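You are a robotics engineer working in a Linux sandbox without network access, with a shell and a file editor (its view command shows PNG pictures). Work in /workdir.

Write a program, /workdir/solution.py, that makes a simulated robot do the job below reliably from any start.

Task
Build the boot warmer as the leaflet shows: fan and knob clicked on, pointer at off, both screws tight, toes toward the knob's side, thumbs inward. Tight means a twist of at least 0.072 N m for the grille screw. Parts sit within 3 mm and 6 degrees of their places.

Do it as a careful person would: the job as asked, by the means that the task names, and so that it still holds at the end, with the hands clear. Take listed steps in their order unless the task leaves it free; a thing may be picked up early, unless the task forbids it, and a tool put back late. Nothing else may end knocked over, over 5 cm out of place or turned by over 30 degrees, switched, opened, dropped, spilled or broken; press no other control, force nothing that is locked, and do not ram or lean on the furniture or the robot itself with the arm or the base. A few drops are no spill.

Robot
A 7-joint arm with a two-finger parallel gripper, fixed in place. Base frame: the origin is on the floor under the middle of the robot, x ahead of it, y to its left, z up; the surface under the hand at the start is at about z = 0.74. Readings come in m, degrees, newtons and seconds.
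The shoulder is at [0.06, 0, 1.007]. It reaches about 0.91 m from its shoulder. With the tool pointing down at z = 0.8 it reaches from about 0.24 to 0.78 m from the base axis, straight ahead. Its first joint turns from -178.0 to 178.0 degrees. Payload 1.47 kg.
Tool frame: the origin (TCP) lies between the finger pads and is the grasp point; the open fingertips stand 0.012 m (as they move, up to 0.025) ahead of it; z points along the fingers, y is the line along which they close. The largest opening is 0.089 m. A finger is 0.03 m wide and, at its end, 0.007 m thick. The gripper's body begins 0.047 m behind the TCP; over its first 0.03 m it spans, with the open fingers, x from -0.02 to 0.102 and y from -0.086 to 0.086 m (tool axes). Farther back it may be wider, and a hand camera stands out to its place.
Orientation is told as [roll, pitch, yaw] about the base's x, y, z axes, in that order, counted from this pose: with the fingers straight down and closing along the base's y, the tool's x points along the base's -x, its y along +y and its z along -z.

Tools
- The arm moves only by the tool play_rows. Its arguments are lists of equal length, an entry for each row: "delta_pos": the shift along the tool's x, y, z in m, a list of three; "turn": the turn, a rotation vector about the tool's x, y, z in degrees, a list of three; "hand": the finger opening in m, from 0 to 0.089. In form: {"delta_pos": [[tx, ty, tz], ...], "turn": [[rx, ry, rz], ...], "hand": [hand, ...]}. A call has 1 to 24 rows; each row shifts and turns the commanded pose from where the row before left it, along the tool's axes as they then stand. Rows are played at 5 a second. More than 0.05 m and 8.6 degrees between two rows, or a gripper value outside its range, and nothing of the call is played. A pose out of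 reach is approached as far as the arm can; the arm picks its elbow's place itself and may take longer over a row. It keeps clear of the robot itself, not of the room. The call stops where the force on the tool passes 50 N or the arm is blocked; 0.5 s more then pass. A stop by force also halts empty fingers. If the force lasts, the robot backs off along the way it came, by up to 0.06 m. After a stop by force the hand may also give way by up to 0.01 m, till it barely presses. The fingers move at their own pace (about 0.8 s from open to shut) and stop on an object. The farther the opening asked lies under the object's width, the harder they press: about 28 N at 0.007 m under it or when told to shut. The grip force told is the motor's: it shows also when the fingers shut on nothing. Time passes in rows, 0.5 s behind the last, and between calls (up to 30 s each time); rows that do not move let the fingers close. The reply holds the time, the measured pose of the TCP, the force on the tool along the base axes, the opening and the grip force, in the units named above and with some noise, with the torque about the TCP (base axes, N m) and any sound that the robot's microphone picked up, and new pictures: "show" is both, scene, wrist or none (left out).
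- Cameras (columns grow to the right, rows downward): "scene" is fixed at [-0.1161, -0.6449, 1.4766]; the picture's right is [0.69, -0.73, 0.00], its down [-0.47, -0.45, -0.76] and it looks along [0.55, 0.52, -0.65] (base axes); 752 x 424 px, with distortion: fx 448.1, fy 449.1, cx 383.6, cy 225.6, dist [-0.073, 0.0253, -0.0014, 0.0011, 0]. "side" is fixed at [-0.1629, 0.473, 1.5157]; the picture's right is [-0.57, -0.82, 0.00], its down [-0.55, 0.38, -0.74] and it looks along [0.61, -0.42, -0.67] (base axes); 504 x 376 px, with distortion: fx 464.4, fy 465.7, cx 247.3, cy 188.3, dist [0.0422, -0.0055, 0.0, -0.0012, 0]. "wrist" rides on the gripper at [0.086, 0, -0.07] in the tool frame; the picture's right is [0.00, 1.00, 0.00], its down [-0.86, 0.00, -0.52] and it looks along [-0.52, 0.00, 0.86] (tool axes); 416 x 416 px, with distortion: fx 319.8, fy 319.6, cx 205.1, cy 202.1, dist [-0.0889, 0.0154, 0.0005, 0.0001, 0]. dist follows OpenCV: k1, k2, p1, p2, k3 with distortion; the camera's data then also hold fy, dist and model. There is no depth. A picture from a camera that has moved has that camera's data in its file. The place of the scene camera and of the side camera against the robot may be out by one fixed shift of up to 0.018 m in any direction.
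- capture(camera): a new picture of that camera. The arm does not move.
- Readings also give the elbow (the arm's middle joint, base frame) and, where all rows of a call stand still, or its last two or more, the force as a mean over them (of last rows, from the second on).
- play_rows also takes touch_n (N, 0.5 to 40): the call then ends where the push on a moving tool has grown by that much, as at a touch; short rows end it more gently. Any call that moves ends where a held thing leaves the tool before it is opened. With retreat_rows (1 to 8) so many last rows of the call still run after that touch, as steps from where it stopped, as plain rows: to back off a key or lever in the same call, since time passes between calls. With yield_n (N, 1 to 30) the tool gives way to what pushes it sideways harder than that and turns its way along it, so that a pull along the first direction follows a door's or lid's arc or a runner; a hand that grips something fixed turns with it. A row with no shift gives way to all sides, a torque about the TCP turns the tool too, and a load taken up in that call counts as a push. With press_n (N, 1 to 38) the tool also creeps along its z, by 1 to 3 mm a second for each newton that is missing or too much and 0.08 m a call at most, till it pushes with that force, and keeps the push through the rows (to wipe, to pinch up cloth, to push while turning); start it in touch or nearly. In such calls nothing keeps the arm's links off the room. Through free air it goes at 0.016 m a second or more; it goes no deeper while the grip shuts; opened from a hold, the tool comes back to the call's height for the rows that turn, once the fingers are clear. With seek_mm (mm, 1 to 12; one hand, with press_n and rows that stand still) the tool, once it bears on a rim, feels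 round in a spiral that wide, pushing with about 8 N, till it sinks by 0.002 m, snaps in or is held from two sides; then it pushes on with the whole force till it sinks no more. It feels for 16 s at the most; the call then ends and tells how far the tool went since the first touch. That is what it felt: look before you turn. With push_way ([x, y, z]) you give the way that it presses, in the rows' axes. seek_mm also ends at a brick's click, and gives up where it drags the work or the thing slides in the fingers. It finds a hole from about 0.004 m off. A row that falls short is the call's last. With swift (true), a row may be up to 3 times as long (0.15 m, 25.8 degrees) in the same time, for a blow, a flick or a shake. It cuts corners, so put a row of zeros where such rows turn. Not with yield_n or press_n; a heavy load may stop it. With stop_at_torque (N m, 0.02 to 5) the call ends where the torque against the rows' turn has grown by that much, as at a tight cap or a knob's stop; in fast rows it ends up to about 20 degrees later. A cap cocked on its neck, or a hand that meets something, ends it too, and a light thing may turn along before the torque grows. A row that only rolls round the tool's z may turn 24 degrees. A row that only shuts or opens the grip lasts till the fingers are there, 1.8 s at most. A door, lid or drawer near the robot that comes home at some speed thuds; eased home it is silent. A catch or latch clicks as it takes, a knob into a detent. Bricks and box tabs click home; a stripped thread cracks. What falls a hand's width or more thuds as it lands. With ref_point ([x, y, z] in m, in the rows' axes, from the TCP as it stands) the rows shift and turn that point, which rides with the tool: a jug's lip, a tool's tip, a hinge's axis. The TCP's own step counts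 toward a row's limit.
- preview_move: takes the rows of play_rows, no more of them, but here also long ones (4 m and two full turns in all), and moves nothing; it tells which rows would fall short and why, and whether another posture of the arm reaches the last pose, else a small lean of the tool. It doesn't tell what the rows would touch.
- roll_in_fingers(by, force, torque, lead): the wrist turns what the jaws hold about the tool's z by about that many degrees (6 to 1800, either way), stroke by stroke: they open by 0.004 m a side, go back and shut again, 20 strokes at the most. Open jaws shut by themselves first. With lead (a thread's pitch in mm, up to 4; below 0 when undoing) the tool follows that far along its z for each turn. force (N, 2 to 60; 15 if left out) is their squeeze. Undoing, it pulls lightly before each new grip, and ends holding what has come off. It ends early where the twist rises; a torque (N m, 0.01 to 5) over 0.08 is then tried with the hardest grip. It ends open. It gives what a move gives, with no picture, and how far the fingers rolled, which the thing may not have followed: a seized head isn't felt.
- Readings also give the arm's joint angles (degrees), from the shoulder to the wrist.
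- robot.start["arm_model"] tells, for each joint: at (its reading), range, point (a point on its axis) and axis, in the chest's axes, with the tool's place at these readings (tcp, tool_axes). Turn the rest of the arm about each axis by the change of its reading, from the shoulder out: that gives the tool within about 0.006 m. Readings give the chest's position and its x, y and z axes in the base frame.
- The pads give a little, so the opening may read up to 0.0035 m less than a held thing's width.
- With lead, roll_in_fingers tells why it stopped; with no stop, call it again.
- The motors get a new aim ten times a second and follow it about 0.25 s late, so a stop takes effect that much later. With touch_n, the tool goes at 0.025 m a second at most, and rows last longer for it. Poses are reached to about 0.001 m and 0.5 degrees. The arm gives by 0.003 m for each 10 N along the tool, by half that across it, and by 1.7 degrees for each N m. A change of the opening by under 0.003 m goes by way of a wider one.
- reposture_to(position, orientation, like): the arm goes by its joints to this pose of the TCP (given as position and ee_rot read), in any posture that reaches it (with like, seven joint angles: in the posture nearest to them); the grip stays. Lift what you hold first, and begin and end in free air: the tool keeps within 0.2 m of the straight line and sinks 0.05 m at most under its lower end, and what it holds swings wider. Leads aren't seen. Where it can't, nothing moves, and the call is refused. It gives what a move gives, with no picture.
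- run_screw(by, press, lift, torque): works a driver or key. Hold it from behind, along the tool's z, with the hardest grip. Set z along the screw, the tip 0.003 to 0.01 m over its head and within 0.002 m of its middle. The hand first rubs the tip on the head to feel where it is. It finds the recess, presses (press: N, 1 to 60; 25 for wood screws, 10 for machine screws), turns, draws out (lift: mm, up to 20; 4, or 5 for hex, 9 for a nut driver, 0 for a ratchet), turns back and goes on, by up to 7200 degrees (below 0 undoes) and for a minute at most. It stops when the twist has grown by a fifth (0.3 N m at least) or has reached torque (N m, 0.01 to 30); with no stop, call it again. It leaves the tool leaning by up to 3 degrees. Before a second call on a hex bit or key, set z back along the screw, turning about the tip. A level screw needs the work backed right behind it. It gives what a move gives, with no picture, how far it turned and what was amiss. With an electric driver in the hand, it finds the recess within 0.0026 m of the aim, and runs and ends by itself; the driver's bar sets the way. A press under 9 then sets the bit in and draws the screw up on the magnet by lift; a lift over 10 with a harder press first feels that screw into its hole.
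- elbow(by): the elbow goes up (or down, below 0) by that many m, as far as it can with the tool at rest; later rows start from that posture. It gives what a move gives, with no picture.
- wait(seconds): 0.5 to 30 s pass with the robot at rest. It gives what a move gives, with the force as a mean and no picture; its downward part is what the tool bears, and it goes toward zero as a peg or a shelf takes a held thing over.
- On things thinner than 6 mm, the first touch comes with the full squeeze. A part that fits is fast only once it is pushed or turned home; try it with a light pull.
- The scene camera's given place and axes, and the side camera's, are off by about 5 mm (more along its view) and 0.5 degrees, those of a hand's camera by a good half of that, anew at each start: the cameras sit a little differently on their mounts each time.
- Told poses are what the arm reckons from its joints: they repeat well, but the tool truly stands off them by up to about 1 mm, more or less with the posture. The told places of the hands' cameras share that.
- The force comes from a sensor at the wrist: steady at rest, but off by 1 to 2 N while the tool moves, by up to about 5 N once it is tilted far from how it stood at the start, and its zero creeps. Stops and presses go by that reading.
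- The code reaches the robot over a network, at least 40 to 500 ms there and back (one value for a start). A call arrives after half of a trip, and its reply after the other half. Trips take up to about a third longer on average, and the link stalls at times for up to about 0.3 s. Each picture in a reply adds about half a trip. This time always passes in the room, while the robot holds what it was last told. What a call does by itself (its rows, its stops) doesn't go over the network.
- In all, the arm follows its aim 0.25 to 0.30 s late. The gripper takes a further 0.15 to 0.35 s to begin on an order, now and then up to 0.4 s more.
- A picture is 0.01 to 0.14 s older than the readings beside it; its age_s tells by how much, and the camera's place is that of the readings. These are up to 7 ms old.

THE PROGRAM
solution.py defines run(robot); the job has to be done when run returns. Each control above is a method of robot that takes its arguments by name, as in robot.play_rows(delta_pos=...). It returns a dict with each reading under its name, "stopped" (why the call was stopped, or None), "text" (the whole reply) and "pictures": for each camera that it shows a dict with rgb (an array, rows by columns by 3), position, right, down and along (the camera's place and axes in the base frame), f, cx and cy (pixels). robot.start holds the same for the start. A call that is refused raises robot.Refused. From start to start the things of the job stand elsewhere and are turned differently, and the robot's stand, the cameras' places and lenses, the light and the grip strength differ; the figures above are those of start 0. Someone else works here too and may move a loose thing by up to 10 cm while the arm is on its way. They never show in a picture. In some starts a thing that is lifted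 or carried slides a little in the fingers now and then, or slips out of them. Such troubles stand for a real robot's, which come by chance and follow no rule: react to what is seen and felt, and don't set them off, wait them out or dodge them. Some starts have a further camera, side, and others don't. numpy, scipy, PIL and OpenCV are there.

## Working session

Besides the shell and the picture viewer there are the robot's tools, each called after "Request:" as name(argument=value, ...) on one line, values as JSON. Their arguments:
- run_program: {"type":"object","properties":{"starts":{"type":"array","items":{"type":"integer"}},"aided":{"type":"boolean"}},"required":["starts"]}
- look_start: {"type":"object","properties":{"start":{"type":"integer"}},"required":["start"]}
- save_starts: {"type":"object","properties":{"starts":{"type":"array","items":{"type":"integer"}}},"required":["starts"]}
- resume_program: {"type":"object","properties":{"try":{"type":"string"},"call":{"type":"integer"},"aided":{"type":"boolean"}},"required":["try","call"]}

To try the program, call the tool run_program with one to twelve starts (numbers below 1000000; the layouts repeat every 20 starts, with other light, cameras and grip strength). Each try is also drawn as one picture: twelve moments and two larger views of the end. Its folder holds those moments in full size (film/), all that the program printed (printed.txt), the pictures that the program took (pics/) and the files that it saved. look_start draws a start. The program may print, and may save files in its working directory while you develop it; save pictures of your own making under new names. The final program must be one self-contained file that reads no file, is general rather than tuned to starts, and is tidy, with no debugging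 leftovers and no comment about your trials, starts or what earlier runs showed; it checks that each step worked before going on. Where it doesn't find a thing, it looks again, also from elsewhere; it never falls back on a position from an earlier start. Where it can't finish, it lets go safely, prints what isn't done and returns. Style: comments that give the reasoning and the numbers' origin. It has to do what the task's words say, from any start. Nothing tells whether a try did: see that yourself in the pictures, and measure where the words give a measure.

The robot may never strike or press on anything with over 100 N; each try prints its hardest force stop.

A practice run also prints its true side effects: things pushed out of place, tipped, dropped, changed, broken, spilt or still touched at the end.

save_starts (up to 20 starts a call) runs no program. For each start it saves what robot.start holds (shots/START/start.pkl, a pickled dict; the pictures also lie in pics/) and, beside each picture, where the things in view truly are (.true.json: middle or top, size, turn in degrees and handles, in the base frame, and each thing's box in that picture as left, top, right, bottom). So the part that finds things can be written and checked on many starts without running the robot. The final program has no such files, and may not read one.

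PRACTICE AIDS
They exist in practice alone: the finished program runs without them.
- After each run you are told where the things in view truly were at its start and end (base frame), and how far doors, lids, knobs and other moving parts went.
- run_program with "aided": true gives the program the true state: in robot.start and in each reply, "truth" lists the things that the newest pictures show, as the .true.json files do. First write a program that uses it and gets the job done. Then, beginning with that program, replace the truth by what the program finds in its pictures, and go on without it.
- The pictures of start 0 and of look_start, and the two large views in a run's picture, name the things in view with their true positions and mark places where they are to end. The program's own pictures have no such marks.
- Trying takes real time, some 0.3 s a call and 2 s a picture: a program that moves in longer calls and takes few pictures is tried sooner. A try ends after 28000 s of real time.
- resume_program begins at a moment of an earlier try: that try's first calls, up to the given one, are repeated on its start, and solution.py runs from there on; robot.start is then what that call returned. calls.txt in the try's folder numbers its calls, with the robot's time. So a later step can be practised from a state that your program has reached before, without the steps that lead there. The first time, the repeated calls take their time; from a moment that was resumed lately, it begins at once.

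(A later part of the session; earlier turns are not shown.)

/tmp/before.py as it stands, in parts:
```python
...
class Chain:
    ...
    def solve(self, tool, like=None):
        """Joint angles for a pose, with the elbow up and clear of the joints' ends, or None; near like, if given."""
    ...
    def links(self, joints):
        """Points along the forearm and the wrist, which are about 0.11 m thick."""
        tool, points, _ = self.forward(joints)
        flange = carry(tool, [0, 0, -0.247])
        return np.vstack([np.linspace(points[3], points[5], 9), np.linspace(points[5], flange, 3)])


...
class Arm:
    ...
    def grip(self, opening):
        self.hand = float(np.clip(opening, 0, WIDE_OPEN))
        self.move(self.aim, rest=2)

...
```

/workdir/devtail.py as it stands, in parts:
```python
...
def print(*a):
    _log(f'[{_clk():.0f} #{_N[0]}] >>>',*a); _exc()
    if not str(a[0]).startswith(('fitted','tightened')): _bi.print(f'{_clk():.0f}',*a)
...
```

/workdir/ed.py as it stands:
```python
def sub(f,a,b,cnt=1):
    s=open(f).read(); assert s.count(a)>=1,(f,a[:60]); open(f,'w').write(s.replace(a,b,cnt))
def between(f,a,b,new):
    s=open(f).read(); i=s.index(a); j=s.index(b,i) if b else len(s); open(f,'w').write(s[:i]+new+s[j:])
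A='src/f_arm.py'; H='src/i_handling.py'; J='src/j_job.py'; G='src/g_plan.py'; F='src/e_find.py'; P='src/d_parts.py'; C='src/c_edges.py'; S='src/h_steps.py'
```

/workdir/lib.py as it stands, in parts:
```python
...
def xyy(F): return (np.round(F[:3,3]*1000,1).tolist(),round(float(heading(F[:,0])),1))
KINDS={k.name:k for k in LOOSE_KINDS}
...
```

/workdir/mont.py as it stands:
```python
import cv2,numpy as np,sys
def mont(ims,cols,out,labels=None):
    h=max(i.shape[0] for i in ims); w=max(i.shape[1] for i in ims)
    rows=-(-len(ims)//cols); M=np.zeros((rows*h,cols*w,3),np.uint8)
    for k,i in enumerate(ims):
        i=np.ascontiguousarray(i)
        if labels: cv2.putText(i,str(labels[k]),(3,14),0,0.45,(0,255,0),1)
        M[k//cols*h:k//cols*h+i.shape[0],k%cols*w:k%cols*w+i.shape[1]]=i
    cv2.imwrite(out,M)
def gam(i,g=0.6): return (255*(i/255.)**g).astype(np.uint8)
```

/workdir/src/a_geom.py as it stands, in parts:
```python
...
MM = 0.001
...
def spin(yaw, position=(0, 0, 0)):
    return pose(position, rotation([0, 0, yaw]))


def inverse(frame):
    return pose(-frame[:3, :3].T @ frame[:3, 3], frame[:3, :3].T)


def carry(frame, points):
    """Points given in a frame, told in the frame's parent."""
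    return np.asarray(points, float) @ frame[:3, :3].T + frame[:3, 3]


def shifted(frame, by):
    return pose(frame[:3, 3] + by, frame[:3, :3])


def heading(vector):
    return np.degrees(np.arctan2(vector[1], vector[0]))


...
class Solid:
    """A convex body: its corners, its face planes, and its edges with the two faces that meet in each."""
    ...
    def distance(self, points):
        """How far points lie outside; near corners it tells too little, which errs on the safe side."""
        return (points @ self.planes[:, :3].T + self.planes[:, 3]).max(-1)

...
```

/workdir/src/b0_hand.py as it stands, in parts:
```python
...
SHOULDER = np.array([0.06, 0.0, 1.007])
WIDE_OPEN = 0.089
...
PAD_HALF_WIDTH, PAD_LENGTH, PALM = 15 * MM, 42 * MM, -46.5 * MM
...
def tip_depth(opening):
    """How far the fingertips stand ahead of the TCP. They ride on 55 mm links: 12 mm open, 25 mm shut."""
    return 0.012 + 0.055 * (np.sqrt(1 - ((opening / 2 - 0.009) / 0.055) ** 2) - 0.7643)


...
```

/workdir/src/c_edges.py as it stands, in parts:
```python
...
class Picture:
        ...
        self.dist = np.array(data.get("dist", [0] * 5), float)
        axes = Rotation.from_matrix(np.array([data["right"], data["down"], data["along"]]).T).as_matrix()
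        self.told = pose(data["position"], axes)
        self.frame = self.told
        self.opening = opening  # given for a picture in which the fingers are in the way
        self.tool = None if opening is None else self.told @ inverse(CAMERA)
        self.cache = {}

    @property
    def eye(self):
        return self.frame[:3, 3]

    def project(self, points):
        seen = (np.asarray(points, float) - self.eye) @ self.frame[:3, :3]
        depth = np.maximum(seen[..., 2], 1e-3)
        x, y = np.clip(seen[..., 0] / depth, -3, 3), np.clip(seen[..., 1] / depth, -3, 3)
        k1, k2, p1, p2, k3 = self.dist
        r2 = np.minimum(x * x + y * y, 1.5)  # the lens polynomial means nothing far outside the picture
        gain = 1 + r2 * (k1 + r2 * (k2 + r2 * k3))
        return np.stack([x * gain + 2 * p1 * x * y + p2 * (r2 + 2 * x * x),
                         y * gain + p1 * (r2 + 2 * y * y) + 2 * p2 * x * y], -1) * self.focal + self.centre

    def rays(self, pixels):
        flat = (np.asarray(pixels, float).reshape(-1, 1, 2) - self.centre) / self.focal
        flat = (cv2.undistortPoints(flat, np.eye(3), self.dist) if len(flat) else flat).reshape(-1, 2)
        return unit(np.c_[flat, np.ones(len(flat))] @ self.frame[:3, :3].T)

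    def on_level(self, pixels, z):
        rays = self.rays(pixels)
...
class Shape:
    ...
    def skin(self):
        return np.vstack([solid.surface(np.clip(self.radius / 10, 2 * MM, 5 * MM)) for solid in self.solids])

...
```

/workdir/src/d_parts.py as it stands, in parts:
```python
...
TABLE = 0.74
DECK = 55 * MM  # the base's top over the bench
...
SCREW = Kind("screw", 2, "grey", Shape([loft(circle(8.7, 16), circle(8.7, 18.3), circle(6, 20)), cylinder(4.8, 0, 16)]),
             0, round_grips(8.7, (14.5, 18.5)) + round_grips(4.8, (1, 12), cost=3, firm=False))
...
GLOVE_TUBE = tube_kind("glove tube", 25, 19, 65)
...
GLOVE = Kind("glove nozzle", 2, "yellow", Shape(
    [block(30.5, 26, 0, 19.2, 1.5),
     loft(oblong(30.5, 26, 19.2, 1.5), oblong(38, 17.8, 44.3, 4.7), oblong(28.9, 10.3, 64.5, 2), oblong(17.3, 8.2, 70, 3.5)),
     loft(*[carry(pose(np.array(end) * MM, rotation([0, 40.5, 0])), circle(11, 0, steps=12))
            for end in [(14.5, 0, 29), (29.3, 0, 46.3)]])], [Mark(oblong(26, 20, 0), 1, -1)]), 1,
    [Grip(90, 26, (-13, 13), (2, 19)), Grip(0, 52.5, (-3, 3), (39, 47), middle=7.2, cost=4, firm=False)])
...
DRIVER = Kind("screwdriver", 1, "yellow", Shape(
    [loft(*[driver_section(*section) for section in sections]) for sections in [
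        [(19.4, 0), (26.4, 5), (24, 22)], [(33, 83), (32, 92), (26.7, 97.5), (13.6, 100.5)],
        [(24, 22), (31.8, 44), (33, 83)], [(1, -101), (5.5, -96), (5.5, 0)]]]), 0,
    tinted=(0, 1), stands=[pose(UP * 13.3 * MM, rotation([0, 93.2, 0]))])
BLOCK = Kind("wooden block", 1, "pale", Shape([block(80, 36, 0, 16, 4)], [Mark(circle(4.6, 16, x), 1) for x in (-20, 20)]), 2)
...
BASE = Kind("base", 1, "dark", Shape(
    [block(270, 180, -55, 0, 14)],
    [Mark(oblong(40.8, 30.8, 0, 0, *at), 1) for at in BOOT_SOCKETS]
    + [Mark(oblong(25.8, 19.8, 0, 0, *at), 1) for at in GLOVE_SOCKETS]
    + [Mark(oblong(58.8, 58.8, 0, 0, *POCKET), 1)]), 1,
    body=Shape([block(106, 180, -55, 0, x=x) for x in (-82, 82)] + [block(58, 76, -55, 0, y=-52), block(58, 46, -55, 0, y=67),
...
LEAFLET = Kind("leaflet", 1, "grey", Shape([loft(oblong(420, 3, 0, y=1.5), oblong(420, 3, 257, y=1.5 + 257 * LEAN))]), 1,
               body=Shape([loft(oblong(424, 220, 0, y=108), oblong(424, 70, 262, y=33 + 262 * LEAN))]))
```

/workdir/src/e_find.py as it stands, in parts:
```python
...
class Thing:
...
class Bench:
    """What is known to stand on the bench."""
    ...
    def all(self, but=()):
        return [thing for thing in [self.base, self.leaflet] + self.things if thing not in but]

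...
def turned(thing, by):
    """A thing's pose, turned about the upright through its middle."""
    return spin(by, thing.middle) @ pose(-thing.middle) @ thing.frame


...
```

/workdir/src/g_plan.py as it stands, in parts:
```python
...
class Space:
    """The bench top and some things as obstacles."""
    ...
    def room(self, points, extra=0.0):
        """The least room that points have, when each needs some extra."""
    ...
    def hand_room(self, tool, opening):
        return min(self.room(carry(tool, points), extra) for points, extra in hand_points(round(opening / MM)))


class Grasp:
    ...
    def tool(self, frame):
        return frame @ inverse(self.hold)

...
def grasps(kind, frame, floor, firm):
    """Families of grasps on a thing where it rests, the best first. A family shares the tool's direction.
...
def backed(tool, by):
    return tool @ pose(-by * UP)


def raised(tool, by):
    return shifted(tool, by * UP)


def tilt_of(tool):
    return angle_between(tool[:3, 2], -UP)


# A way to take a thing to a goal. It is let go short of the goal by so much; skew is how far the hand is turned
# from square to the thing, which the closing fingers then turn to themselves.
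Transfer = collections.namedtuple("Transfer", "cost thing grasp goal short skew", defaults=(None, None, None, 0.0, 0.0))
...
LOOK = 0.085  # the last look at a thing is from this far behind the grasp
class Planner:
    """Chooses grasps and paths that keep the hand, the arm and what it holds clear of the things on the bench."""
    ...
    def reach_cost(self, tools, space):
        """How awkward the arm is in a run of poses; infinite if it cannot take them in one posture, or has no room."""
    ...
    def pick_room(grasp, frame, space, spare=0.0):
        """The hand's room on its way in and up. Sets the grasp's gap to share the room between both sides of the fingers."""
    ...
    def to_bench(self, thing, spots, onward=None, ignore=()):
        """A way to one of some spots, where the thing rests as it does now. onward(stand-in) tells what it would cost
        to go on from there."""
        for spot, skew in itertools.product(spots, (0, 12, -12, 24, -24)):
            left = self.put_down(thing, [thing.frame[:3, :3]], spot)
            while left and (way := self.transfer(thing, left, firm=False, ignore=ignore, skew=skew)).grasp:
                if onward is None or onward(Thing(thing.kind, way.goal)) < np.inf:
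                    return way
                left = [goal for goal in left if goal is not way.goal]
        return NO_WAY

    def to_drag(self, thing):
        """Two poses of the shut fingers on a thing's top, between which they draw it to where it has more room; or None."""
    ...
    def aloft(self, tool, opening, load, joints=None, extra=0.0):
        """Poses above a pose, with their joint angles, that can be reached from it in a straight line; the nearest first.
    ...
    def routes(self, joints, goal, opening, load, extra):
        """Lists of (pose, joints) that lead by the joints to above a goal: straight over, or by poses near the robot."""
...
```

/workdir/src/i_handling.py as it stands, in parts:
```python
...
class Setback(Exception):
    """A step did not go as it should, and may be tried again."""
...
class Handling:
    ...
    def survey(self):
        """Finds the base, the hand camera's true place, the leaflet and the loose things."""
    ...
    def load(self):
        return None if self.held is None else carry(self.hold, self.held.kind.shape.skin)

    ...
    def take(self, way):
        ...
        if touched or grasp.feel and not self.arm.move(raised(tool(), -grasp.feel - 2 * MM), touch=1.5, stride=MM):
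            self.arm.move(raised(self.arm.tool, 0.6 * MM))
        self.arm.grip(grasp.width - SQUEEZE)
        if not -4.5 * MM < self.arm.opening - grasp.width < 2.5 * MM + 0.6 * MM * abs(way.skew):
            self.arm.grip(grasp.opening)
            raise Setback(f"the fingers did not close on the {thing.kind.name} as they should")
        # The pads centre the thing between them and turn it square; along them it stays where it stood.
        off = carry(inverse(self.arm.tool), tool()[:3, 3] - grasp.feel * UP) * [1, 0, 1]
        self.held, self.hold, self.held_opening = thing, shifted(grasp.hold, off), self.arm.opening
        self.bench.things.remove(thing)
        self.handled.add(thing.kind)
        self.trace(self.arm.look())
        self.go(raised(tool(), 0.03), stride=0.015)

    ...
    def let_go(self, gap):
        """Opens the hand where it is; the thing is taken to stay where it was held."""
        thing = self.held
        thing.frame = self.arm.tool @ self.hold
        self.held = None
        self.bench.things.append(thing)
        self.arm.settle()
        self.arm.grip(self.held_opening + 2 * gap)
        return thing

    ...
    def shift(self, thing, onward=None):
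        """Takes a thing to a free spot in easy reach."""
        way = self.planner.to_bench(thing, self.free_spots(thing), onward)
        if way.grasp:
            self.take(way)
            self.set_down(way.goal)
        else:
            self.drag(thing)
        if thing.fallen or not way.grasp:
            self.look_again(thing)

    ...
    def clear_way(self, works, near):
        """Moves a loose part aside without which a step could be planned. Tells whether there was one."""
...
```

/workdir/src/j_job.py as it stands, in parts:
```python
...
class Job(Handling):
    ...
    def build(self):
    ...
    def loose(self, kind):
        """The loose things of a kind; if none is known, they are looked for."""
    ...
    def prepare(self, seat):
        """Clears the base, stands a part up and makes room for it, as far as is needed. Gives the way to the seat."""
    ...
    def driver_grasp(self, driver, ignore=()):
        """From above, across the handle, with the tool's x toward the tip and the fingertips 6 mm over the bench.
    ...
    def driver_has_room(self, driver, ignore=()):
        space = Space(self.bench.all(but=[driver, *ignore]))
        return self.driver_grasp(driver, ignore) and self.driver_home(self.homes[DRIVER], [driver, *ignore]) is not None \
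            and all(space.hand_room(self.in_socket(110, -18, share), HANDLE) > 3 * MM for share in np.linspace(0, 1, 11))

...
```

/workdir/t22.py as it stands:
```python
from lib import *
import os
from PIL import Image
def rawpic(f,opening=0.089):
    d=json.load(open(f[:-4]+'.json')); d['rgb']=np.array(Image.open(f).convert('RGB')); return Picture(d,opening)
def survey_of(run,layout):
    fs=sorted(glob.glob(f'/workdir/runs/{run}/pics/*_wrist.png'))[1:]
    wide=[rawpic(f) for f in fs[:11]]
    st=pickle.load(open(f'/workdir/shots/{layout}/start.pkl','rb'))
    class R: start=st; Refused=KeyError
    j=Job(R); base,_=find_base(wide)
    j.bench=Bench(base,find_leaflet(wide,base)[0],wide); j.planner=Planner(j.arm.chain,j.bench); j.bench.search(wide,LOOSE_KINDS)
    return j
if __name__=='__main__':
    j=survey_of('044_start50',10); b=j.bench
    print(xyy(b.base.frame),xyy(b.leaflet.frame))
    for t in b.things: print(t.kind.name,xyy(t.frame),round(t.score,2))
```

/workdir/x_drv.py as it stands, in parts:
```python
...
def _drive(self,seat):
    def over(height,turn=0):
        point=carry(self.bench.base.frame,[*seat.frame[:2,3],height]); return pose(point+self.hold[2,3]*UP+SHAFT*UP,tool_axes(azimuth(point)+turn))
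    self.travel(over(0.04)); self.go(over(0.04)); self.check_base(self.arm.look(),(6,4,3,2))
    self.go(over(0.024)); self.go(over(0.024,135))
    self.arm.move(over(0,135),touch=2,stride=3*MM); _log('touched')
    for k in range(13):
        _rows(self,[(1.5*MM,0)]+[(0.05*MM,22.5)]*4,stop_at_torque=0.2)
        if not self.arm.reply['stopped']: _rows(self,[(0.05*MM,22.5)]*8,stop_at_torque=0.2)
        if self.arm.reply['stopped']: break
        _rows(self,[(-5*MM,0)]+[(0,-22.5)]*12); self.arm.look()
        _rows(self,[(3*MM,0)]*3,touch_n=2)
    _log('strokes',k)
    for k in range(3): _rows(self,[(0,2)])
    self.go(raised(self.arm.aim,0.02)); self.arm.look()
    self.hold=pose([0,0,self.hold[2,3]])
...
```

```bash
cd /workdir && cat > mklay.py <<'EOF'
from t22 import *
L={}
for s in range(12,20): L[s]=pickle.load(open(f'runs/045_start{s}/survey.p','rb'))
for s,run in [(8,'044_start48'),(9,'044_start49'),(10,'044_start50'),(11,'044_start51')]:
    b=survey_of(run,s).bench; st=pickle.load(open(f'shots/{s}/start.pkl','rb'))
    L[s]=dict(start={k:v for k,v in st.items() if k!='pictures'},base=b.base.frame,leaflet=b.leaflet.frame,things=[(t.kind.name,t.frame,t.score) for t in b.things],bare=b.bare,top=b.top.corners)
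for s,run in [(0,'038_start40'),(1,'034_start21'),(2,'043_start62'),(3,'038_start43'),(4,'038_start44'),(5,'043_start45'),(6,'043_start46'),(7,'043_start47')]:
    S=pickle.load(open(sorted(glob.glob(f'runs/{run}/at*.p'))[0],'rb')); st=S['state']
    L[s]=dict(start=S['start'],base=st['base'],leaflet=st['leaflet'],things=st['things'],bare=S['bare'],top=S['top'])
pickle.dump(L,open('layouts.p','wb'))
for s in sorted(L):
    l=L[s]; lf=Thing(LEAFLET,l['leaflet']); T=[Thing(KINDS[n],F) for n,F,_ in l['things']]
    d=sorted((LEAFLET.body.distance(carry(inverse(lf.frame)@t.frame,t.kind.shape.skin)).min(),t.kind.name) for t in T)[:2]
    bd=min(BASE.shape.distance(carry(inverse(l['base'])@t.frame,t.kind.shape.skin)).min() for t in T)
    mm=min(a.kind.shape.distance(carry(inverse(a.frame)@b.frame,b.kind.shape.skin)).min() for a in T for b in T if a is not b and {a.kind,b.kind}!={BLOCK,SCREW})
    R=[np.linalg.norm((t.middle-SHOULDER)[:2]) for t in T]; X=np.array([carry(inverse(l['base']),t.middle) for t in T])
    print(s,len(T),xyy(l['base']),'leaf',xyy(inverse(l['base'])@l['leaflet']),[(round(a*1e3),n[:7]) for a,n in d],'base',round(bd*1e3),'mutual',round(mm*1e3),'R %.2f %.2f'%(min(R),max(R)),np.round(X.min(0)[:2],2),np.round(X.max(0)[:2],2))
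EOF
python3 mklay.py
```

```text
0 20 ([514.4, -50.9, 795.0], -90.0) leaf ([-67.7, 195.7, -55.0], 2.4) [(73, 'glove t'), (82, 'drip co')] base 24 mutual 14 R 0.25 0.74 [-0.47 -0.21] [0.46 0.21]
1 20 ([514.1, -50.3, 795.0], -90.0) leaf ([103.5, 203.0, -55.0], 5.5) [(60, 'glove n'), (66, 'boot no')] base 24 mutual 20 R 0.27 0.74 [-0.46 -0.22] [0.44 0.27]
2 20 ([433.5, 364.5, 795.0], -44.9) leaf ([-50.7, 185.2, -55.0], 0.4) [(38, 'boot tu'), (61, 'boot tu')] base 28 mutual 22 R 0.36 0.76 [-0.5  -0.21] [0.51 0.15]
3 20 ([513.8, 100.5, 795.0], -90.0) leaf ([79.1, 213.0, -55.0], -2.0) [(43, 'boot tu'), (50, 'fan whe')] base 35 mutual 23 R 0.28 0.75 [-0.41 -0.21] [0.43 0.21]
4 20 ([513.8, -0.2, 795.0], -89.9) leaf ([49.0, 230.5, -55.0], 6.7) [(33, 'boot tu'), (103, 'glove n')] base 29 mutual 27 R 0.26 0.76 [-0.46 -0.22] [0.5  0.21]
5 20 ([514.2, -99.0, 795.0], -89.9) leaf ([1.4, 226.0, -55.0], 1.9) [(32, 'boot no'), (44, 'boot tu')] base 27 mutual 22 R 0.29 0.80 [-0.48 -0.2 ] [0.54 0.16]
6 20 ([513.4, -150.1, 795.0], -90.1) leaf ([-36.9, 203.9, -55.0], -1.1) [(27, 'boot no'), (54, 'glove t')] base 16 mutual 29 R 0.26 0.75 [-0.42 -0.22] [0.46 0.15]
7 20 ([468.6, 398.9, 795.0], -45.0) leaf ([44.9, 201.9, -55.0], 1.1) [(24, 'glove n'), (88, 'boot tu')] base 26 mutual 13 R 0.40 0.80 [-0.4 -0.2] [0.53 0.16]
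8 20 ([435.0, 364.1, 795.0], -44.8) leaf ([55.5, 216.2, -55.0], 11.2) [(63, 'drip co'), (97, 'grille')] base 39 mutual 20 R 0.34 0.79 [-0.44 -0.21] [0.45 0.22]
9 20 ([516.5, -48.0, 795.0], -89.9) leaf ([34.0, 225.4, -55.0], -7.6) [(49, 'grille'), (56, 'scent p')] base 27 mutual 18 R 0.27 0.74 [-0.46 -0.2 ] [0.46 0.17]
10 20 ([433.7, 365.5, 795.0], -45.0) leaf ([47.7, 198.9, -55.0], 1.3) [(28, 'glove t'), (44, 'filter ')] base 30 mutual 22 R 0.32 0.79 [-0.42 -0.21] [0.46 0.24]
11 20 ([539.1, 257.0, 795.0], -45.1) leaf ([58.3, 206.5, -55.0], 5.0) [(59, 'grille'), (65, 'glove n')] base 32 mutual 16 R 0.31 0.84 [-0.52 -0.22] [0.41 0.14]
12 20 ([504.5, 293.0, 795.0], -44.9) leaf ([79.9, 152.8, -55.0], 7.9) [(58, 'glove n'), (64, 'boot no')] base 32 mutual 21 R 0.36 0.79 [-0.43 -0.2 ] [0.46 0.23]
13 20 ([513.3, -49.8, 795.0], -90.0) leaf ([2.8, 216.4, -55.0], 5.0) [(37, 'glove t'), (66, 'glove n')] base 30 mutual 27 R 0.29 0.76 [-0.51 -0.21] [0.49 0.23]
14 20 ([613.9, -98.1, 795.0], -89.9) leaf ([-15.6, 202.8, -55.0], -0.1) [(31, 'grille'), (38, 'glove t')] base 38 mutual 12 R 0.40 0.83 [-0.44 -0.19] [0.54 0.18]
15 20 ([564.3, -50.2, 795.0], -89.9) leaf ([39.7, 212.7, -55.0], 4.6) [(22, 'boot tu'), (73, 'fan whe')] base 19 mutual 20 R 0.36 0.82 [-0.39 -0.21] [0.53 0.27]
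16 20 ([433.1, 364.4, 795.0], -45.0) leaf ([-8.9, 199.3, -55.0], -1.2) [(30, 'glove n'), (41, 'glove t')] base 33 mutual 32 R 0.37 0.82 [-0.47 -0.23] [0.51 0.24]
17 20 ([398.2, 398.6, 795.0], -44.9) leaf ([47.6, 175.1, -55.0], 1.1) [(63, 'boot tu'), (72, 'fan whe')] base 28 mutual 28 R 0.37 0.81 [-0.45 -0.21] [0.5  0.18]
18 20 ([432.8, 364.1, 795.0], -44.7) leaf ([15.9, 216.5, -55.0], 3.1) [(30, 'boot tu'), (45, 'scent p')] base 43 mutual 21 R 0.34 0.81 [-0.52 -0.19] [0.52 0.22]
19 20 ([503.7, 293.1, 795.0], -45.0) leaf ([-6.1, 227.4, -55.0], -3.3) [(50, 'boot no'), (55, 'glove n')] base 25 mutual 13 R 0.35 0.78 [-0.49 -0.21] [0.51 0.16]
```

```bash
cd /workdir && cat > sim.py <<'EOF'
from lib import *
import builtins
L=pickle.load(open('/workdir/layouts.p','rb'))
class Sim(Job):
    def rise(s,extra=0.0):
        a=next(s.planner.aloft(s.arm.aim,s.arm.opening,s.load(),s.arm.joints,extra),None)
        if a: s.arm.aim=s.arm.tool=a[0]; s.arm.joints=a[1]
        else:
            s.ev.append('blind-rise'); s.go(raised(s.arm.aim,max(0.03,TABLE+0.22-s.arm.aim[2,3])),soft=True)
    def go(s,tool,touch=None,stride=0,soft=False):
        q=s.arm.chain.solve(tool,s.arm.joints)
        if q is None and not soft: s.ev.append('no-ik')
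        s.arm.aim=s.arm.tool=tool; s.arm.joints=s.arm.joints if q is None else q
    def travel(s,goal):
        for extra in (0,0.06,0.13,0.2):
            s.rise(extra)
            for stops in s.planner.routes(s.arm.joints,goal,s.arm.opening,s.load(),extra):
                s.arm.aim=s.arm.tool=stops[-1][0]; s.arm.joints=stops[-1][1]; return
        raise Setback('no free way')
    def take(s,way):
        t,g=way.thing,way.grasp; T=raised(g.tool(turned(t,way.skew)),g.feel); s.planner.tried.append(T); s.rise(); s.arm.opening=g.opening
        s.travel(backed(T,LOOK)); s.go(T); s.held,s.hold,s.held_opening=t,g.hold,g.width; s.arm.opening=g.width; s.bench.things.remove(t); s.go(raised(T,0.03)); s.costs.append(way.cost)
    def drop(s,F):
        t=s.held; t.frame=F; s.held=None; s.bench.things.append(t); s.rise(); return t
    def set_down(s,goal):
        s.travel(raised(goal@inverse(s.hold),0.02)); s.go(goal@inverse(s.hold)); s.ev.append('shift '+s.held.kind.name); s.drop(goal)
    def look_again(s,t): pass
    def drag(s,t):
        tools=s.planner.to_drag(t)
        if not tools: s.last=t; raise Setback('no way to take '+t.kind.name)
        s.ev.append('drag '+t.kind.name); t.frame=shifted(t.frame,tools[1][:3,3]-tools[0][:3,3])
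    def recover(s):
        if s.held: s.drop(s.held.frame)
    def fit_part(s,seat):
        way=s.prepare(seat); s.take(way); s.travel(raised(way.goal@inverse(s.hold),seat.depth+0.012)); s.go(raised(way.goal@inverse(s.hold),way.short))
        t=s.held; t.frame=way.goal; t.fitted=True; seat.thing=t; s.held=None; s.bench.things.append(t); s.go(raised(s.arm.aim,0.045)); s.rise()
    def tighten_screws(s):
        d=s.loose(DRIVER)[0]; s.homes.setdefault(DRIVER,d.frame)
        if not s.driver_has_room(d): s.clear_way(lambda ig:s.driver_has_room(d,ig),[d.frame,s.bench.base.frame])
        if not s.driver_grasp(d): s.drag(d); raise Setback('no room at driver')
        if not s.driver_has_room(d): s.ev.append('DRIVER-ROOM')
        T=s.driver_grasp(d).tool(d.frame)
        if s.planner.reach_cost([T,backed(T,LOOK)],Space(s.bench.all(but=[d])))==np.inf: s.ev.append('DRIVER-REACH')
    def tidy(s): pass
    def survey(s): pass
    def rise_to_survey(s): pass
    def attempt(s,step,*a,times=10):
        s.planner.tried=[]
        for k in range(4):
            try:
                if k: s.recover()
                return step(*a)
            except Setback as e: s.ev.append(f'[{e}]')
        raise Setback('too many')
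def make(n,seed=None):
    l=L[n]
    class R: start=l['start']; Refused=KeyError
    j=Sim(R); b=Bench.__new__(Bench); b.base=Thing(BASE,l['base']); b.leaflet=Thing(LEAFLET,l['leaflet']); b.bare=l['bare']; b.top=Solid(l['top'])
    b.things=[Thing(KINDS[k],F) for k,F,_ in l['things']]; j.bench=b; j.planner=Planner(j.arm.chain,b); j.ev=[]; j.costs=[]; j.last=None
    if seed is not None:
        rng=np.random.default_rng(seed); old=b.things; b.things=[t for t in old if t.kind in (DRIVER,BLOCK) or t.kind is SCREW and t.frame[2,3]>TABLE+3e-3]
        for t in [t for t in old if t not in b.things]:
            side=np.sign(carry(inverse(b.base.frame),t.middle)[0])
            while True:
                F=b.base.frame@spin(rng.uniform(0,360),[side*rng.uniform(0.0,0.53),rng.uniform(-0.21,0.25),-DECK]); F[2,3]=TABLE; P=carry(F,t.kind.shape.skin); r=np.linalg.norm((F[:3,3]-SHOULDER)[:2])
                if not 0.25<r<rng.uniform(0.72,0.85) or b.top.distance(P).max()>-0.015: continue
                if all(o.kind.body.distance(carry(inverse(o.frame),P)).min()>(0.022 if o.kind in (BASE,LEAFLET) else rng.uniform(0.012,0.04)) for o in b.all()): break
            t.frame=F; b.things.append(t)
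    return j
print_=print
def print(*a):
    if not str(a[0]).startswith('fitted'): print_(*a,flush=True)
def go(n,seed=None):
    j=make(n,seed); t0=time.time(); ok='ok'
    try: j.build()
    except Setback as e:
        ok='FAIL'; t=j.last
        if t: ok+=f' {t.kind.name} R{np.linalg.norm((t.middle-SHOULDER)[:2]):.2f} leaf{LEAFLET.body.distance(carry(inverse(j.bench.leaflet.frame)@t.frame,t.kind.shape.skin)).min()*1e3:.0f} {np.round(carry(inverse(j.bench.leaflet.frame),t.middle)[:2]*1e3)}'
    print(n,seed,ok,f'{time.time()-t0:.0f}s',dict(collections.Counter(j.ev))); return j
if __name__=='__main__':
    for a in sys.argv[1:]:
        n,_,s=a.partition(':'); go(int(n),int(s) if s else None)
EOF
export OMP_NUM_THREADS=1 OPENBLAS_NUM_THREADS=1; (python3 sim.py 10 12 13 14 15 0 1 2 3 4 > /tmp/a.txt 2>&1 & python3 sim.py 16 17 18 19 11 5 6 7 8 9 > /tmp/b.txt 2>&1; wait); cut -c1-260 /tmp/a.txt /tmp/b.txt
```

```text
fitted: fan wheel
fitted: filter pad
fitted: grille
fitted: screw
fitted: screw
fitted: knob
fitted: scent pod
fitted: scent pod
fitted: boot tube
fitted: boot tube
fitted: drip collar
fitted: drip collar
fitted: boot nozzle
fitted: boot nozzle
fitted: glove tube
10 None FAIL glove tube R0.79 leaf28 [-254.   49.] 43s {'[no way to take glove tube]': 4}
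fitted: fan wheel
fitted: filter pad
fitted: grille
fitted: screw
fitted: screw
fitted: knob
fitted: scent pod
fitted: scent pod
fitted: boot tube
fitted: boot tube
fitted: drip collar
fitted: drip collar
fitted: boot nozzle
fitted: boot nozzle
fitted: glove tube
fitted: glove tube
fitted: glove nozzle
fitted: glove nozzle
12 None ok 7s {}
fitted: fan wheel
fitted: filter pad
fitted: grille
fitted: screw
fitted: screw
fitted: knob
fitted: scent pod
fitted: scent pod
fitted: boot tube
fitted: boot tube
fitted: drip collar
fitted: drip collar
fitted: boot nozzle
fitted: boot nozzle
fitted: glove tube
fitted: glove tube
fitted: glove nozzle
fitted: glove nozzle
13 None ok 8s {'shift glove nozzle': 1}
fitted: fan wheel
fitted: filter pad
fitted: grille
fitted: screw
fitted: screw
fitted: knob
fitted: scent pod
fitted: scent pod
fitted: boot tube
fitted: boot tube
fitted: drip collar
fitted: drip collar
fitted: boot nozzle
fitted: boot nozzle
fitted: glove tube
fitted: glove tube
fitted: glove nozzle
fitted: glove nozzle
14 None ok 7s {}
fitted: fan wheel
fitted: filter pad
fitted: grille
fitted: screw
fitted: screw
fitted: knob
fitted: scent pod
fitted: scent pod
fitted: boot tube
fitted: boot tube
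fitted: drip collar
fitted: drip collar
fitted: boot nozzle
fitted: boot nozzle
fitted: glove tube
fitted: glove tube
fitted: glove nozzle
fitted: glove nozzle
15 None ok 7s {}
fitted: fan wheel
fitted: filter pad
fitted: grille
fitted: screw
fitted: screw
fitted: knob
fitted: scent pod
fitted: scent pod
fitted: boot tube
fitted: boot tube
fitted: drip collar
fitted: drip collar
fitted: boot nozzle
fitted: boot nozzle
fitted: glove tube
fitted: glove tube
fitted: glove nozzle
fitted: glove nozzle
0 None ok 7s {'DRIVER-REACH': 1}
fitted: fan wheel
fitted: filter pad
fitted: grille
fitted: screw
fitted: screw
fitted: knob
fitted: scent pod
fitted: scent pod
fitted: boot tube
fitted: boot tube
fitted: drip collar
fitted: drip collar
fitted: boot nozzle
fitted: boot nozzle
fitted: glove tube
fitted: glove tube
fitted: glove nozzle
fitted: glove nozzle
1 None ok 7s {}
fitted: fan wheel
fitted: filter pad
fitted: grille
fitted: screw
fitted: screw
fitted: knob
fitted: scent pod
fitted: scent pod
fitted: boot tube
fitted: boot tube
fitted: drip collar
fitted: drip collar
fitted: boot nozzle
fitted: boot nozzle
fitted: glove tube
fitted: glove tube
fitted: glove nozzle
fitted: glove nozzle
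2 None ok 8s {'shift glove nozzle': 1}
fitted: fan wheel
fitted: filter pad
fitted: grille
fitted: screw
fitted: screw
fitted: knob
fitted: scent pod
fitted: scent pod
fitted: boot tube
fitted: boot tube
fitted: drip collar
fitted: drip collar
fitted: boot nozzle
fitted: boot nozzle
fitted: glove tube
fitted: glove tube
fitted: glove nozzle
fitted: glove nozzle
3 None ok 7s {'DRIVER-REACH': 1}
fitted: fan wheel
fitted: filter pad
fitted: grille
fitted: screw
fitted: screw
fitted: knob
fitted: scent pod
fitted: scent pod
fitted: boot tube
fitted: boot tube
fitted: drip collar
fitted: drip collar
fitted: boot nozzle
fitted: boot nozzle
fitted: glove tube
fitted: glove tube
fitted: glove nozzle
fitted: glove nozzle
4 None ok 7s {'DRIVER-REACH': 1}
fitted: fan wheel
fitted: filter pad
fitted: grille
fitted: screw
fitted: screw
fitted: knob
fitted: scent pod
fitted: scent pod
fitted: boot tube
fitted: boot tube
fitted: drip collar
fitted: drip collar
fitted: boot nozzle
fitted: boot nozzle
fitted: glove tube
fitted: glove tube
fitted: glove nozzle
fitted: glove nozzle
16 None ok 17s {'shift boot nozzle': 1, 'shift glove tube': 1, 'blind-rise': 1, 'shift glove nozzle': 1}
fitted: fan wheel
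fitted: filter pad
fitted: grille
fitted: screw
fitted: screw
fitted: knob
fitted: scent pod
fitted: scent pod
fitted: boot tube
fitted: boot tube
fitted: drip collar
fitted: drip collar
fitted: boot nozzle
fitted: boot nozzle
fitted: glove tube
fitted: glove tube
fitted: glove nozzle
fitted: glove nozzle
17 None ok 8s {'shift filter pad': 1}
fitted: fan wheel
fitted: filter pad
fitted: grille
fitted: screw
fitted: screw
fitted: knob
fitted: scent pod
fitted: scent pod
fitted: boot tube
fitted: boot tube
fitted: drip collar
fitted: drip collar
fitted: boot nozzle
fitted: boot nozzle
fitted: glove tube
fitted: glove tube
fitted: glove nozzle
fitted: glove nozzle
18 None ok 8s {'shift boot nozzle': 1, 'blind-rise': 1}
fitted: fan wheel
fitted: filter pad
fitted: grille
fitted: screw
fitted: screw
fitted: knob
fitted: scent pod
fitted: scent pod
fitted: boot tube
fitted: boot tube
fitted: drip collar
fitted: drip collar
fitted: boot nozzle
fitted: boot nozzle
fitted: glove tube
fitted: glove tube
fitted: glove nozzle
fitted: glove nozzle
19 None ok 9s {'shift glove nozzle': 1}
fitted: fan wheel
fitted: filter pad
fitted: grille
fitted: screw
fitted: screw
fitted: knob
fitted: scent pod
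fitted: scent pod
fitted: boot tube
fitted: boot tube
fitted: drip collar
fitted: drip collar
fitted: boot nozzle
fitted: boot nozzle
fitted: glove tube
fitted: glove tube
fitted: glove nozzle
fitted: glove nozzle
11 None ok 10s {'shift glove nozzle': 1}
fitted: fan wheel
fitted: filter pad
fitted: grille
fitted: screw
fitted: screw
fitted: knob
fitted: scent pod
fitted: scent pod
fitted: boot tube
fitted: boot tube
fitted: drip collar
fitted: drip collar
fitted: boot nozzle
fitted: boot nozzle
fitted: glove tube
fitted: glove tube
fitted: glove nozzle
fitted: glove nozzle
5 None ok 7s {}
fitted: fan wheel
fitted: filter pad
fitted: grille
fitted: screw
fitted: screw
fitted: knob
fitted: scent pod
fitted: scent pod
fitted: boot tube
fitted: boot tube
fitted: drip collar
fitted: drip collar
fitted: boot nozzle
fitted: boot nozzle
fitted: glove tube
fitted: glove tube
fitted: glove nozzle
fitted: glove nozzle
6 None ok 7s {}
fitted: fan wheel
fitted: filter pad
fitted: grille
fitted: screw
fitted: screw
fitted: knob
fitted: scent pod
fitted: scent pod
fitted: boot tube
fitted: boot tube
fitted: drip collar
fitted: drip collar
fitted: boot nozzle
fitted: boot nozzle
fitted: glove tube
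fitted: glove tube
fitted: glove nozzle
fitted: glove nozzle
7 None ok 7s {'shift glove nozzle': 1}
fitted: fan wheel
fitted: filter pad
fitted: grille
fitted: screw
fitted: screw
fitted: knob
fitted: scent pod
fitted: scent pod
fitted: boot tube
fitted: boot tube
fitted: drip collar
fitted: drip collar
fitted: boot nozzle
fitted: boot nozzle
fitted: glove tube
fitted: glove tube
fitted: glove nozzle
fitted: glove nozzle
8 None ok 8s {}
fitted: fan wheel
fitted: filter pad
fitted: grille
fitted: screw
fitted: screw
fitted: knob
fitted: scent pod
fitted: scent pod
fitted: boot tube
fitted: boot tube
fitted: drip collar
fitted: drip collar
fitted: boot nozzle
fitted: boot nozzle
fitted: glove tube
fitted: glove tube
fitted: glove nozzle
fitted: glove nozzle
9 None ok 8s {'shift glove nozzle': 1}
```

```bash
cd /workdir && python3 - <<'EOF'
from ed import *
sub('sim.py',"print_=print\ndef print(*a):\n    if not str(a[0]).startswith('fitted'): print_(*a,flush=True)\n","import lib\nlib.print=lambda *a:None\nprint=functools.partial(print,flush=True)\n")
sub('sim.py',"s.ev.append('DRIVER-REACH')","pass")
sub('sim.py',"for k in range(4):","for k in range(3):")
EOF
cat > rsim.sh <<'EOF'
export OMP_NUM_THREADS=1 OPENBLAS_NUM_THREADS=1
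A=(); B=(); i=0; for a in "$@"; do if ((i++%2)); then B+=($a); else A+=($a); fi; done
python3 sim.py ${A[@]} > /tmp/a.txt 2>&1 & python3 sim.py ${B[@]} > /tmp/b.txt 2>&1; wait
cat /tmp/a.txt /tmp/b.txt > /tmp/c.txt; echo "ok $(grep -c ' ok ' /tmp/c.txt) of $#"; grep -E 'FAIL|\[|DRIVER|no-ik|drag|Error' /tmp/c.txt | cut -c1-230; echo blind $(grep -c blind /tmp/c.txt)
EOF
bash rsim.sh $(for s in $(seq 0 59); do echo $((s%20)):$s; done)
```

```text
ok 60 of 60
0 40 ok 13s {'[no free way]': 1}
16 56 ok 10s {'shift filter pad': 1, '[no free way]': 1, 'shift boot nozzle': 1}
19 19 ok 11s {'shift boot tube': 1, 'blind-rise': 1, 'no-ik': 1}
blind 8
```

```bash
cd /workdir && grep -n "def turned" -A6 src/*.py | cut -c1-170; cat > t24.py <<'EOF'
from sim import *
for built in (0,1):
    j=make(10); b=j.bench; P=j.planner
    tube=[t for t in b.things if t.kind is GLOVE_TUBE and t.frame[1,3]>0.6][0]
    b.things=[t for t in b.things if t.kind in (DRIVER,BLOCK,GLOVE)]+[tube]
    for s in j.seats[:15 if built else 8]:
        t=Thing(s.kind,b.base.frame@s.frame); t.fitted=True; b.things.append(t)
    space=Space(b.all(but=[tube])); own=Space([tube])
    for skew in (0,-12,12,-24,24,-36,36,-48,48):
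        F=turned(tube,skew); out=[]
        for fam in grasps(tube.kind,F,None,False):
            T=fam[0].tool(F); tools=[T,backed(T,LOOK),raised(T,0.05)]
            js=[P.chain.solve(t) for t in tools]
            if any(q is None for q in js): continue
            arm=min(space.room(P.chain.links(q),0.06) for q in js)
            best=(-1,0)
            for g in fam:
                for gap in np.arange(2,18)*MM:
                    if own.hand_room(g.tool(F),g.width+2*gap)>2.5*MM: break
                best=max(best,(space.hand_room(g.tool(F),g.width+2*gap),gap))
            if best[0]>-4*MM and arm>-0.03: out.append(f'w{fam[0].width*1e3:.0f} t{tilt_of(T):.0f} d{heading(T[:3,2]):.0f} c{heading(T[:3,0]):.0f} arm{arm*1e3:.0f} room{best[0]*1e3:.0f} gap{best[1]*1e3:.0f}')
        print(built,skew,out)
EOF
python3 t24.py | cut -c1-600
```

```text
src/e_find.py:414:def turned(thing, by):
src/e_find.py-415-    """A thing's pose, turned about the upright through its middle."""
src/e_find.py-416-    return spin(by, thing.middle) @ pose(-thing.middle) @ thing.frame
src/e_find.py-417-
src/e_find.py-418-
src/e_find.py-419-@functools.cache
src/e_find.py-420-def twins(kind):
0 0 ['w25 t35 d65 c-115 arm30 room-3 gap3', 'w25 t45 d65 c-115 arm30 room-3 gap3', 'w25 t45 d65 c65 arm30 room-2 gap3', 'w25 t55 d65 c65 arm-2 room-3 gap3']
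0 -12 ['w25 t25 d53 c-127 arm30 room-1 gap4', 'w25 t25 d53 c53 arm30 room-2 gap4', 'w25 t35 d53 c-127 arm30 room1 gap4', 'w25 t35 d53 c53 arm30 room0 gap4', 'w25 t45 d53 c-127 arm30 room3 gap4', 'w25 t45 d53 c53 arm30 room3 gap4', 'w25 t55 d53 c53 arm30 room2 gap4', 'w25 t63 d53 c53 arm-12 room2 gap4']
0 12 []
0 -24 ['w25 t25 d41 c-139 arm30 room2 gap5', 'w25 t25 d41 c41 arm30 room4 gap5', 'w25 t35 d41 c-139 arm30 room6 gap5', 'w25 t35 d41 c41 arm30 room5 gap5', 'w25 t45 d41 c-139 arm30 room6 gap5', 'w25 t45 d41 c41 arm30 room6 gap5', 'w25 t55 d41 c41 arm30 room7 gap5', 'w25 t63 d41 c41 arm30 room8 gap5']
0 24 []
0 -36 ['w25 t25 d29 c-151 arm30 room8 gap5', 'w25 t25 d29 c29 arm30 room0 gap5', 'w25 t35 d29 c-151 arm30 room8 gap5', 'w25 t35 d29 c29 arm30 room6 gap5', 'w25 t45 d29 c-151 arm30 room7 gap5', 'w25 t45 d29 c29 arm30 room8 gap5', 'w25 t55 d29 c29 arm30 room8 gap5', 'w25 t63 d29 c29 arm30 room10 gap5']
0 36 ['w19 t35 d11 c11 arm30 room5 gap7', 'w19 t35 d11 c-169 arm30 room9 gap7', 'w19 t45 d11 c11 arm30 room9 gap7', 'w19 t45 d11 c-169 arm30 room9 gap7', 'w19 t55 d11 c11 arm30 room10 gap7', 'w19 t63 d11 c11 arm30 room11 gap7']
0 -48 ['w25 t35 d17 c-163 arm30 room9 gap4', 'w25 t35 d17 c17 arm30 room7 gap4', 'w25 t45 d17 c-163 arm30 room8 gap4', 'w25 t45 d17 c17 arm30 room10 gap4', 'w25 t55 d17 c17 arm30 room10 gap4', 'w25 t63 d17 c17 arm30 room12 gap4']
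0 48 ['w19 t25 d23 c-157 arm30 room8 gap8', 'w19 t35 d23 c23 arm30 room2 gap8', 'w19 t35 d23 c-157 arm30 room8 gap8', 'w19 t45 d23 c23 arm30 room7 gap8', 'w19 t45 d23 c-157 arm30 room7 gap8', 'w19 t55 d23 c23 arm30 room8 gap8', 'w19 t63 d23 c23 arm30 room9 gap8']
1 0 ['w25 t45 d65 c-115 arm-8 room-3 gap3', 'w25 t45 d65 c65 arm-8 room-2 gap3']
1 -12 ['w25 t25 d53 c-127 arm6 room-1 gap4', 'w25 t25 d53 c53 arm15 room-2 gap4', 'w25 t35 d53 c-127 arm-14 room1 gap4', 'w25 t35 d53 c53 arm-14 room0 gap4', 'w25 t55 d53 c53 arm-21 room2 gap4', 'w25 t63 d53 c53 arm-12 room2 gap4']
1 12 []
1 -24 ['w25 t25 d41 c-139 arm22 room2 gap5', 'w25 t25 d41 c41 arm22 room4 gap5', 'w25 t35 d41 c-139 arm-2 room6 gap5', 'w25 t35 d41 c41 arm-2 room5 gap5', 'w25 t45 d41 c-139 arm-18 room6 gap5', 'w25 t45 d41 c41 arm-18 room6 gap5', 'w25 t55 d41 c41 arm-12 room7 gap5', 'w25 t63 d41 c41 arm-4 room8 gap5']
1 24 []
1 -36 ['w25 t25 d29 c-151 arm28 room8 gap5', 'w25 t25 d29 c29 arm28 room0 gap5', 'w25 t35 d29 c-151 arm14 room8 gap5', 'w25 t35 d29 c29 arm14 room6 gap5', 'w25 t45 d29 c-151 arm9 room7 gap5', 'w25 t45 d29 c29 arm9 room8 gap5', 'w25 t55 d29 c29 arm10 room8 gap5', 'w25 t63 d29 c29 arm28 room10 gap5']
1 36 ['w19 t35 d11 c11 arm30 room5 gap7', 'w19 t35 d11 c-169 arm30 room9 gap7', 'w19 t45 d11 c11 arm30 room9 gap7', 'w19 t45 d11 c-169 arm30 room9 gap7', 'w19 t55 d11 c11 arm30 room10 gap7', 'w19 t63 d11 c11 arm30 room11 gap7']
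1 -48 ['w25 t35 d17 c-163 arm29 room9 gap4', 'w25 t35 d17 c17 arm29 room7 gap4', 'w25 t45 d17 c-163 arm30 room8 gap4', 'w25 t45 d17 c17 arm30 room10 gap4', 'w25 t55 d17 c17 arm30 room10 gap4', 'w25 t63 d17 c17 arm30 room12 gap4']
1 48 ['w19 t25 d23 c-157 arm30 room8 gap8', 'w19 t35 d23 c23 arm26 room2 gap8', 'w19 t35 d23 c-157 arm26 room8 gap8', 'w19 t45 d23 c23 arm19 room7 gap8', 'w19 t45 d23 c-157 arm19 room7 gap8', 'w19 t55 d23 c23 arm30 room8 gap8', 'w19 t63 d23 c23 arm30 room9 gap8']
```

```bash
cd /workdir && cat > e7.py <<'EOF'
from ed import *
sub(G,'''self.pick_room(grasp, frame, space, 0.4 * MM * abs(skew))) > 1.5 * MM \\
                            and''','''self.pick_room(grasp, frame, space, grasp.spare(thing, frame))) > 1.5 * MM \\
                            and''')
sub(G,'''    @property
    def opening(self):
        return min(self.width + 2 * self.gap, WIDE_OPEN)
''','''    @property
    def opening(self):
        return min(self.width + 2 * self.gap, WIDE_OPEN)

    def spare(self, thing, frame):
        """How much wider, on each side, a thing is between the pads than it would be if it stood square, as in frame."""
        def half_width(at):
            points = carry(inverse(self.tool(frame)) @ at, thing.kind.shape.skin)
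            between = (np.abs(points[:, 0]) < PAD_HALF_WIDTH + 2 * MM) & (points[:, 2] < tip_depth(self.width))
            return np.abs(points[between, 1]).max(initial=self.width / 2)

        return max(half_width(thing.frame) - half_width(frame), 0.0)
''')
sub(G,"(0, 12, -12, 24, -24)):\n            left","(0, 12, -12, 24, -24, 36, -36)):\n            left")
sub(G,"# from square to the thing, which the closing fingers then turn to themselves.","# from square to the thing, which the closing fingers then turn to themselves or hold by its corners.")
sub(H,"if thing.fallen or not way.grasp:","if thing.fallen or way.skew or not way.grasp:")
sub(H,"shifted(grasp.hold, off), self.arm.opening\n","shifted(grasp.hold, off), min(self.arm.opening, grasp.width)\n")
sub(H,"self.arm.grip(self.held_opening + 2 * gap)","self.arm.grip(max(self.held_opening, self.arm.opening) + 2 * gap)")
EOF
python3 e7.py; cat > t25.py <<'EOF'
from sim import *
r=Sim.rise
def rise(s,extra=0.0):
    if next(s.planner.aloft(s.arm.aim,s.arm.opening,s.load(),s.arm.joints,extra),None) is None:
        T=s.arm.aim; sp=Space(s.bench.all()); print('blind',s.held and s.held.kind.name,np.round(T[:3,3],3),'tilt',round(tilt_of(T)),'dir',round(heading(T[:3,2])),'extra',extra,s.arm.joints.round())
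        for up in (0.03,0.06,0.1,0.14,0.18,0.24):
            q=s.arm.chain.solve(raised(T,up),s.arm.joints); print('   ',up,q is not None and (np.abs(q-s.arm.joints).max().round(),round(sp.room(s.arm.chain.links(q),0.06)*1e3)),round(sp.hand_room(raised(T,up),s.arm.opening)*1e3),s.held and round(sp.room(carry(raised(T,up),s.load()))*1e3))
    r(s,extra)
Sim.rise=rise
t=Sim.take
def take(s,w):
    if w.skew: print('skew',w.thing.kind.name,w.skew,'gap',round(w.grasp.gap*1e3,1),'tilt',round(tilt_of(w.grasp.tool(w.thing.frame))),round(w.cost,1))
    t(s,w)
Sim.take=take
for a in sys.argv[1:]:
    n,_,s=a.partition(':'); go(int(n),int(s) if s else None)
EOF
python3 t25.py 10 16 18 19:19 | cut -c1-200
```

```text
skew glove tube -24 gap 4.6 tilt 25 11.5
blind None [0.208 0.462 0.79 ] tilt 25 dir -162 extra 0.0 [ 65.  30.   0. 107.  20.  63.  34.]
    0.03 (np.float64(4.0), 30) 0 None
    0.06 (np.float64(7.0), 30) 16 None
    0.1 (np.float64(13.0), 30) 30 None
    0.14 (np.float64(18.0), 30) 30 None
    0.18 (np.float64(24.0), 30) 30 None
    0.24 (np.float64(33.0), 30) 30 None
10 None ok 20s {'shift glove tube': 1, 'blind-rise': 1}
blind None [0.2   0.47  0.778] tilt 0 dir 0 extra 0.0 [  73.   21.    0.  124.   -0.   35. -104.]
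    0.03 (np.float64(4.0), 30) 0 None
    0.06 (np.float64(9.0), 30) 8 None
    0.1 (np.float64(15.0), 30) 30 None
    0.14 (np.float64(21.0), 30) 30 None
    0.18 (np.float64(27.0), 30) 30 None
    0.24 (np.float64(37.0), 30) 30 None
16 None ok 24s {'shift boot nozzle': 1, 'shift glove tube': 1, 'blind-rise': 1, 'shift glove nozzle': 1}
blind None [0.167 0.474 0.773] tilt 35 dir -168 extra 0.0 [ 66.  35.   0. 104.  30.  67.  35.]
    0.03 (np.float64(3.0), 30) 0 None
    0.06 (np.float64(6.0), 30) 13 None
    0.1 (np.float64(11.0), 30) 30 None
    0.14 (np.float64(16.0), 30) 30 None
    0.18 (np.float64(21.0), 30) 30 None
    0.24 (np.float64(29.0), 30) 30 None
18 None ok 13s {'shift boot nozzle': 1, 'blind-rise': 1}
blind None [0.13  0.47  0.826] tilt 0 dir 0 extra 0.0 [ 82.  13.   0. 126.  -0.  41. -87.]
    0.03 (np.float64(5.0), 30) 0 None
    0.06 (np.float64(9.0), 30) 12 None
    0.1 (np.float64(16.0), 30) 30 None
    0.14 (np.float64(22.0), 30) 30 None
    0.18 (np.float64(29.0), 30) 30 None
    0.24 (np.float64(38.0), 30) 30 None
19 19 ok 16s {'shift boot tube': 1, 'blind-rise': 1, 'no-ik': 1}
```

```bash
cd /workdir && python3 - <<'EOF'
from ed import *
sub('sim.py',"s.held=None; s.bench.things.append(t); s.rise(); return t","s.held=None; s.arm.opening+=0.008; s.bench.things.append(t); s.rise(); return t")
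sub('sim.py',"seat.thing=t; s.held=None;","seat.thing=t; s.held=None; s.arm.opening+=0.006;")
EOF
cat > t26.py <<'EOF'
from sim import *
# one awkward thing: close to the leaflet, with the base built up to its step
def case(seed,built=True):
    rng=np.random.default_rng(seed); n=int(rng.integers(20)); j=make(n); b=j.bench; k=int(rng.integers(20-1)); k=min(k,len(j.seats)-1)
    seat=j.seats[k]; b.things=[t for t in b.things if t.kind in (DRIVER,BLOCK)]; t=Thing(seat.kind,np.eye(4))
    for _ in range(20000):
        F=b.base.frame@spin(rng.uniform(0,360),[rng.uniform(-0.5,0.53),rng.uniform(0,0.27),-DECK]); F[2,3]=TABLE; r=np.linalg.norm((F[:3,3]-SHOULDER)[:2])
        if not 0.6<r<0.84: continue
        P=carry(F,t.kind.shape.skin[::3])
        if b.top.distance(P).max()>-0.015: continue
        d=[o.kind.body.distance(carry(inverse(o.frame),P)).min() for o in b.all()]
        if min(d)>0.02 and d[1]<0.05: break
    else: return
    t.frame=F; b.things.append(t)
    for s in j.seats[:k if built else 0]:
        u=Thing(s.kind,b.base.frame@s.frame); u.fitted=True; b.things.append(u)
    info=f'{seed} L{n} {seat.kind.name} R{r:.2f} leaf{d[1]*1e3:.0f} base{d[0]*1e3:.0f} {np.round(carry(inverse(b.leaflet.frame),t.middle)[:2]*1e3)} yaw{heading((inverse(b.leaflet.frame)@F)[:3,0]):.0f}'
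    t0=time.time()
    try: j.prepare(seat); ok='ok'
    except Setback as e: ok='FAIL '+str(e)
    return f'{info} {ok} {time.time()-t0:.0f}s {j.ev}'
if __name__=='__main__':
  for seed in range(int(sys.argv[1]),int(sys.argv[2])):
    r=case(seed)
    if r and 'FAIL' in r: r+=' | bare: '+('FAIL' if 'FAIL' in case(seed,False) else 'ok')
    print(r)
EOF
export OMP_NUM_THREADS=1 OPENBLAS_NUM_THREADS=1; (timeout 400 python3 t26.py 0 100 > /tmp/a.txt 2>&1 & timeout 400 python3 t26.py 100 200 > /tmp/b.txt 2>&1; wait); cat /tmp/a.txt /tmp/b.txt > /tmp/c.txt; wc -l < /tmp/c.txt; grep -c shift /tmp/c.txt; grep -E 'FAIL|drag|Error' /tmp/c.txt | cut -c1-190
```

```text
200
37
```

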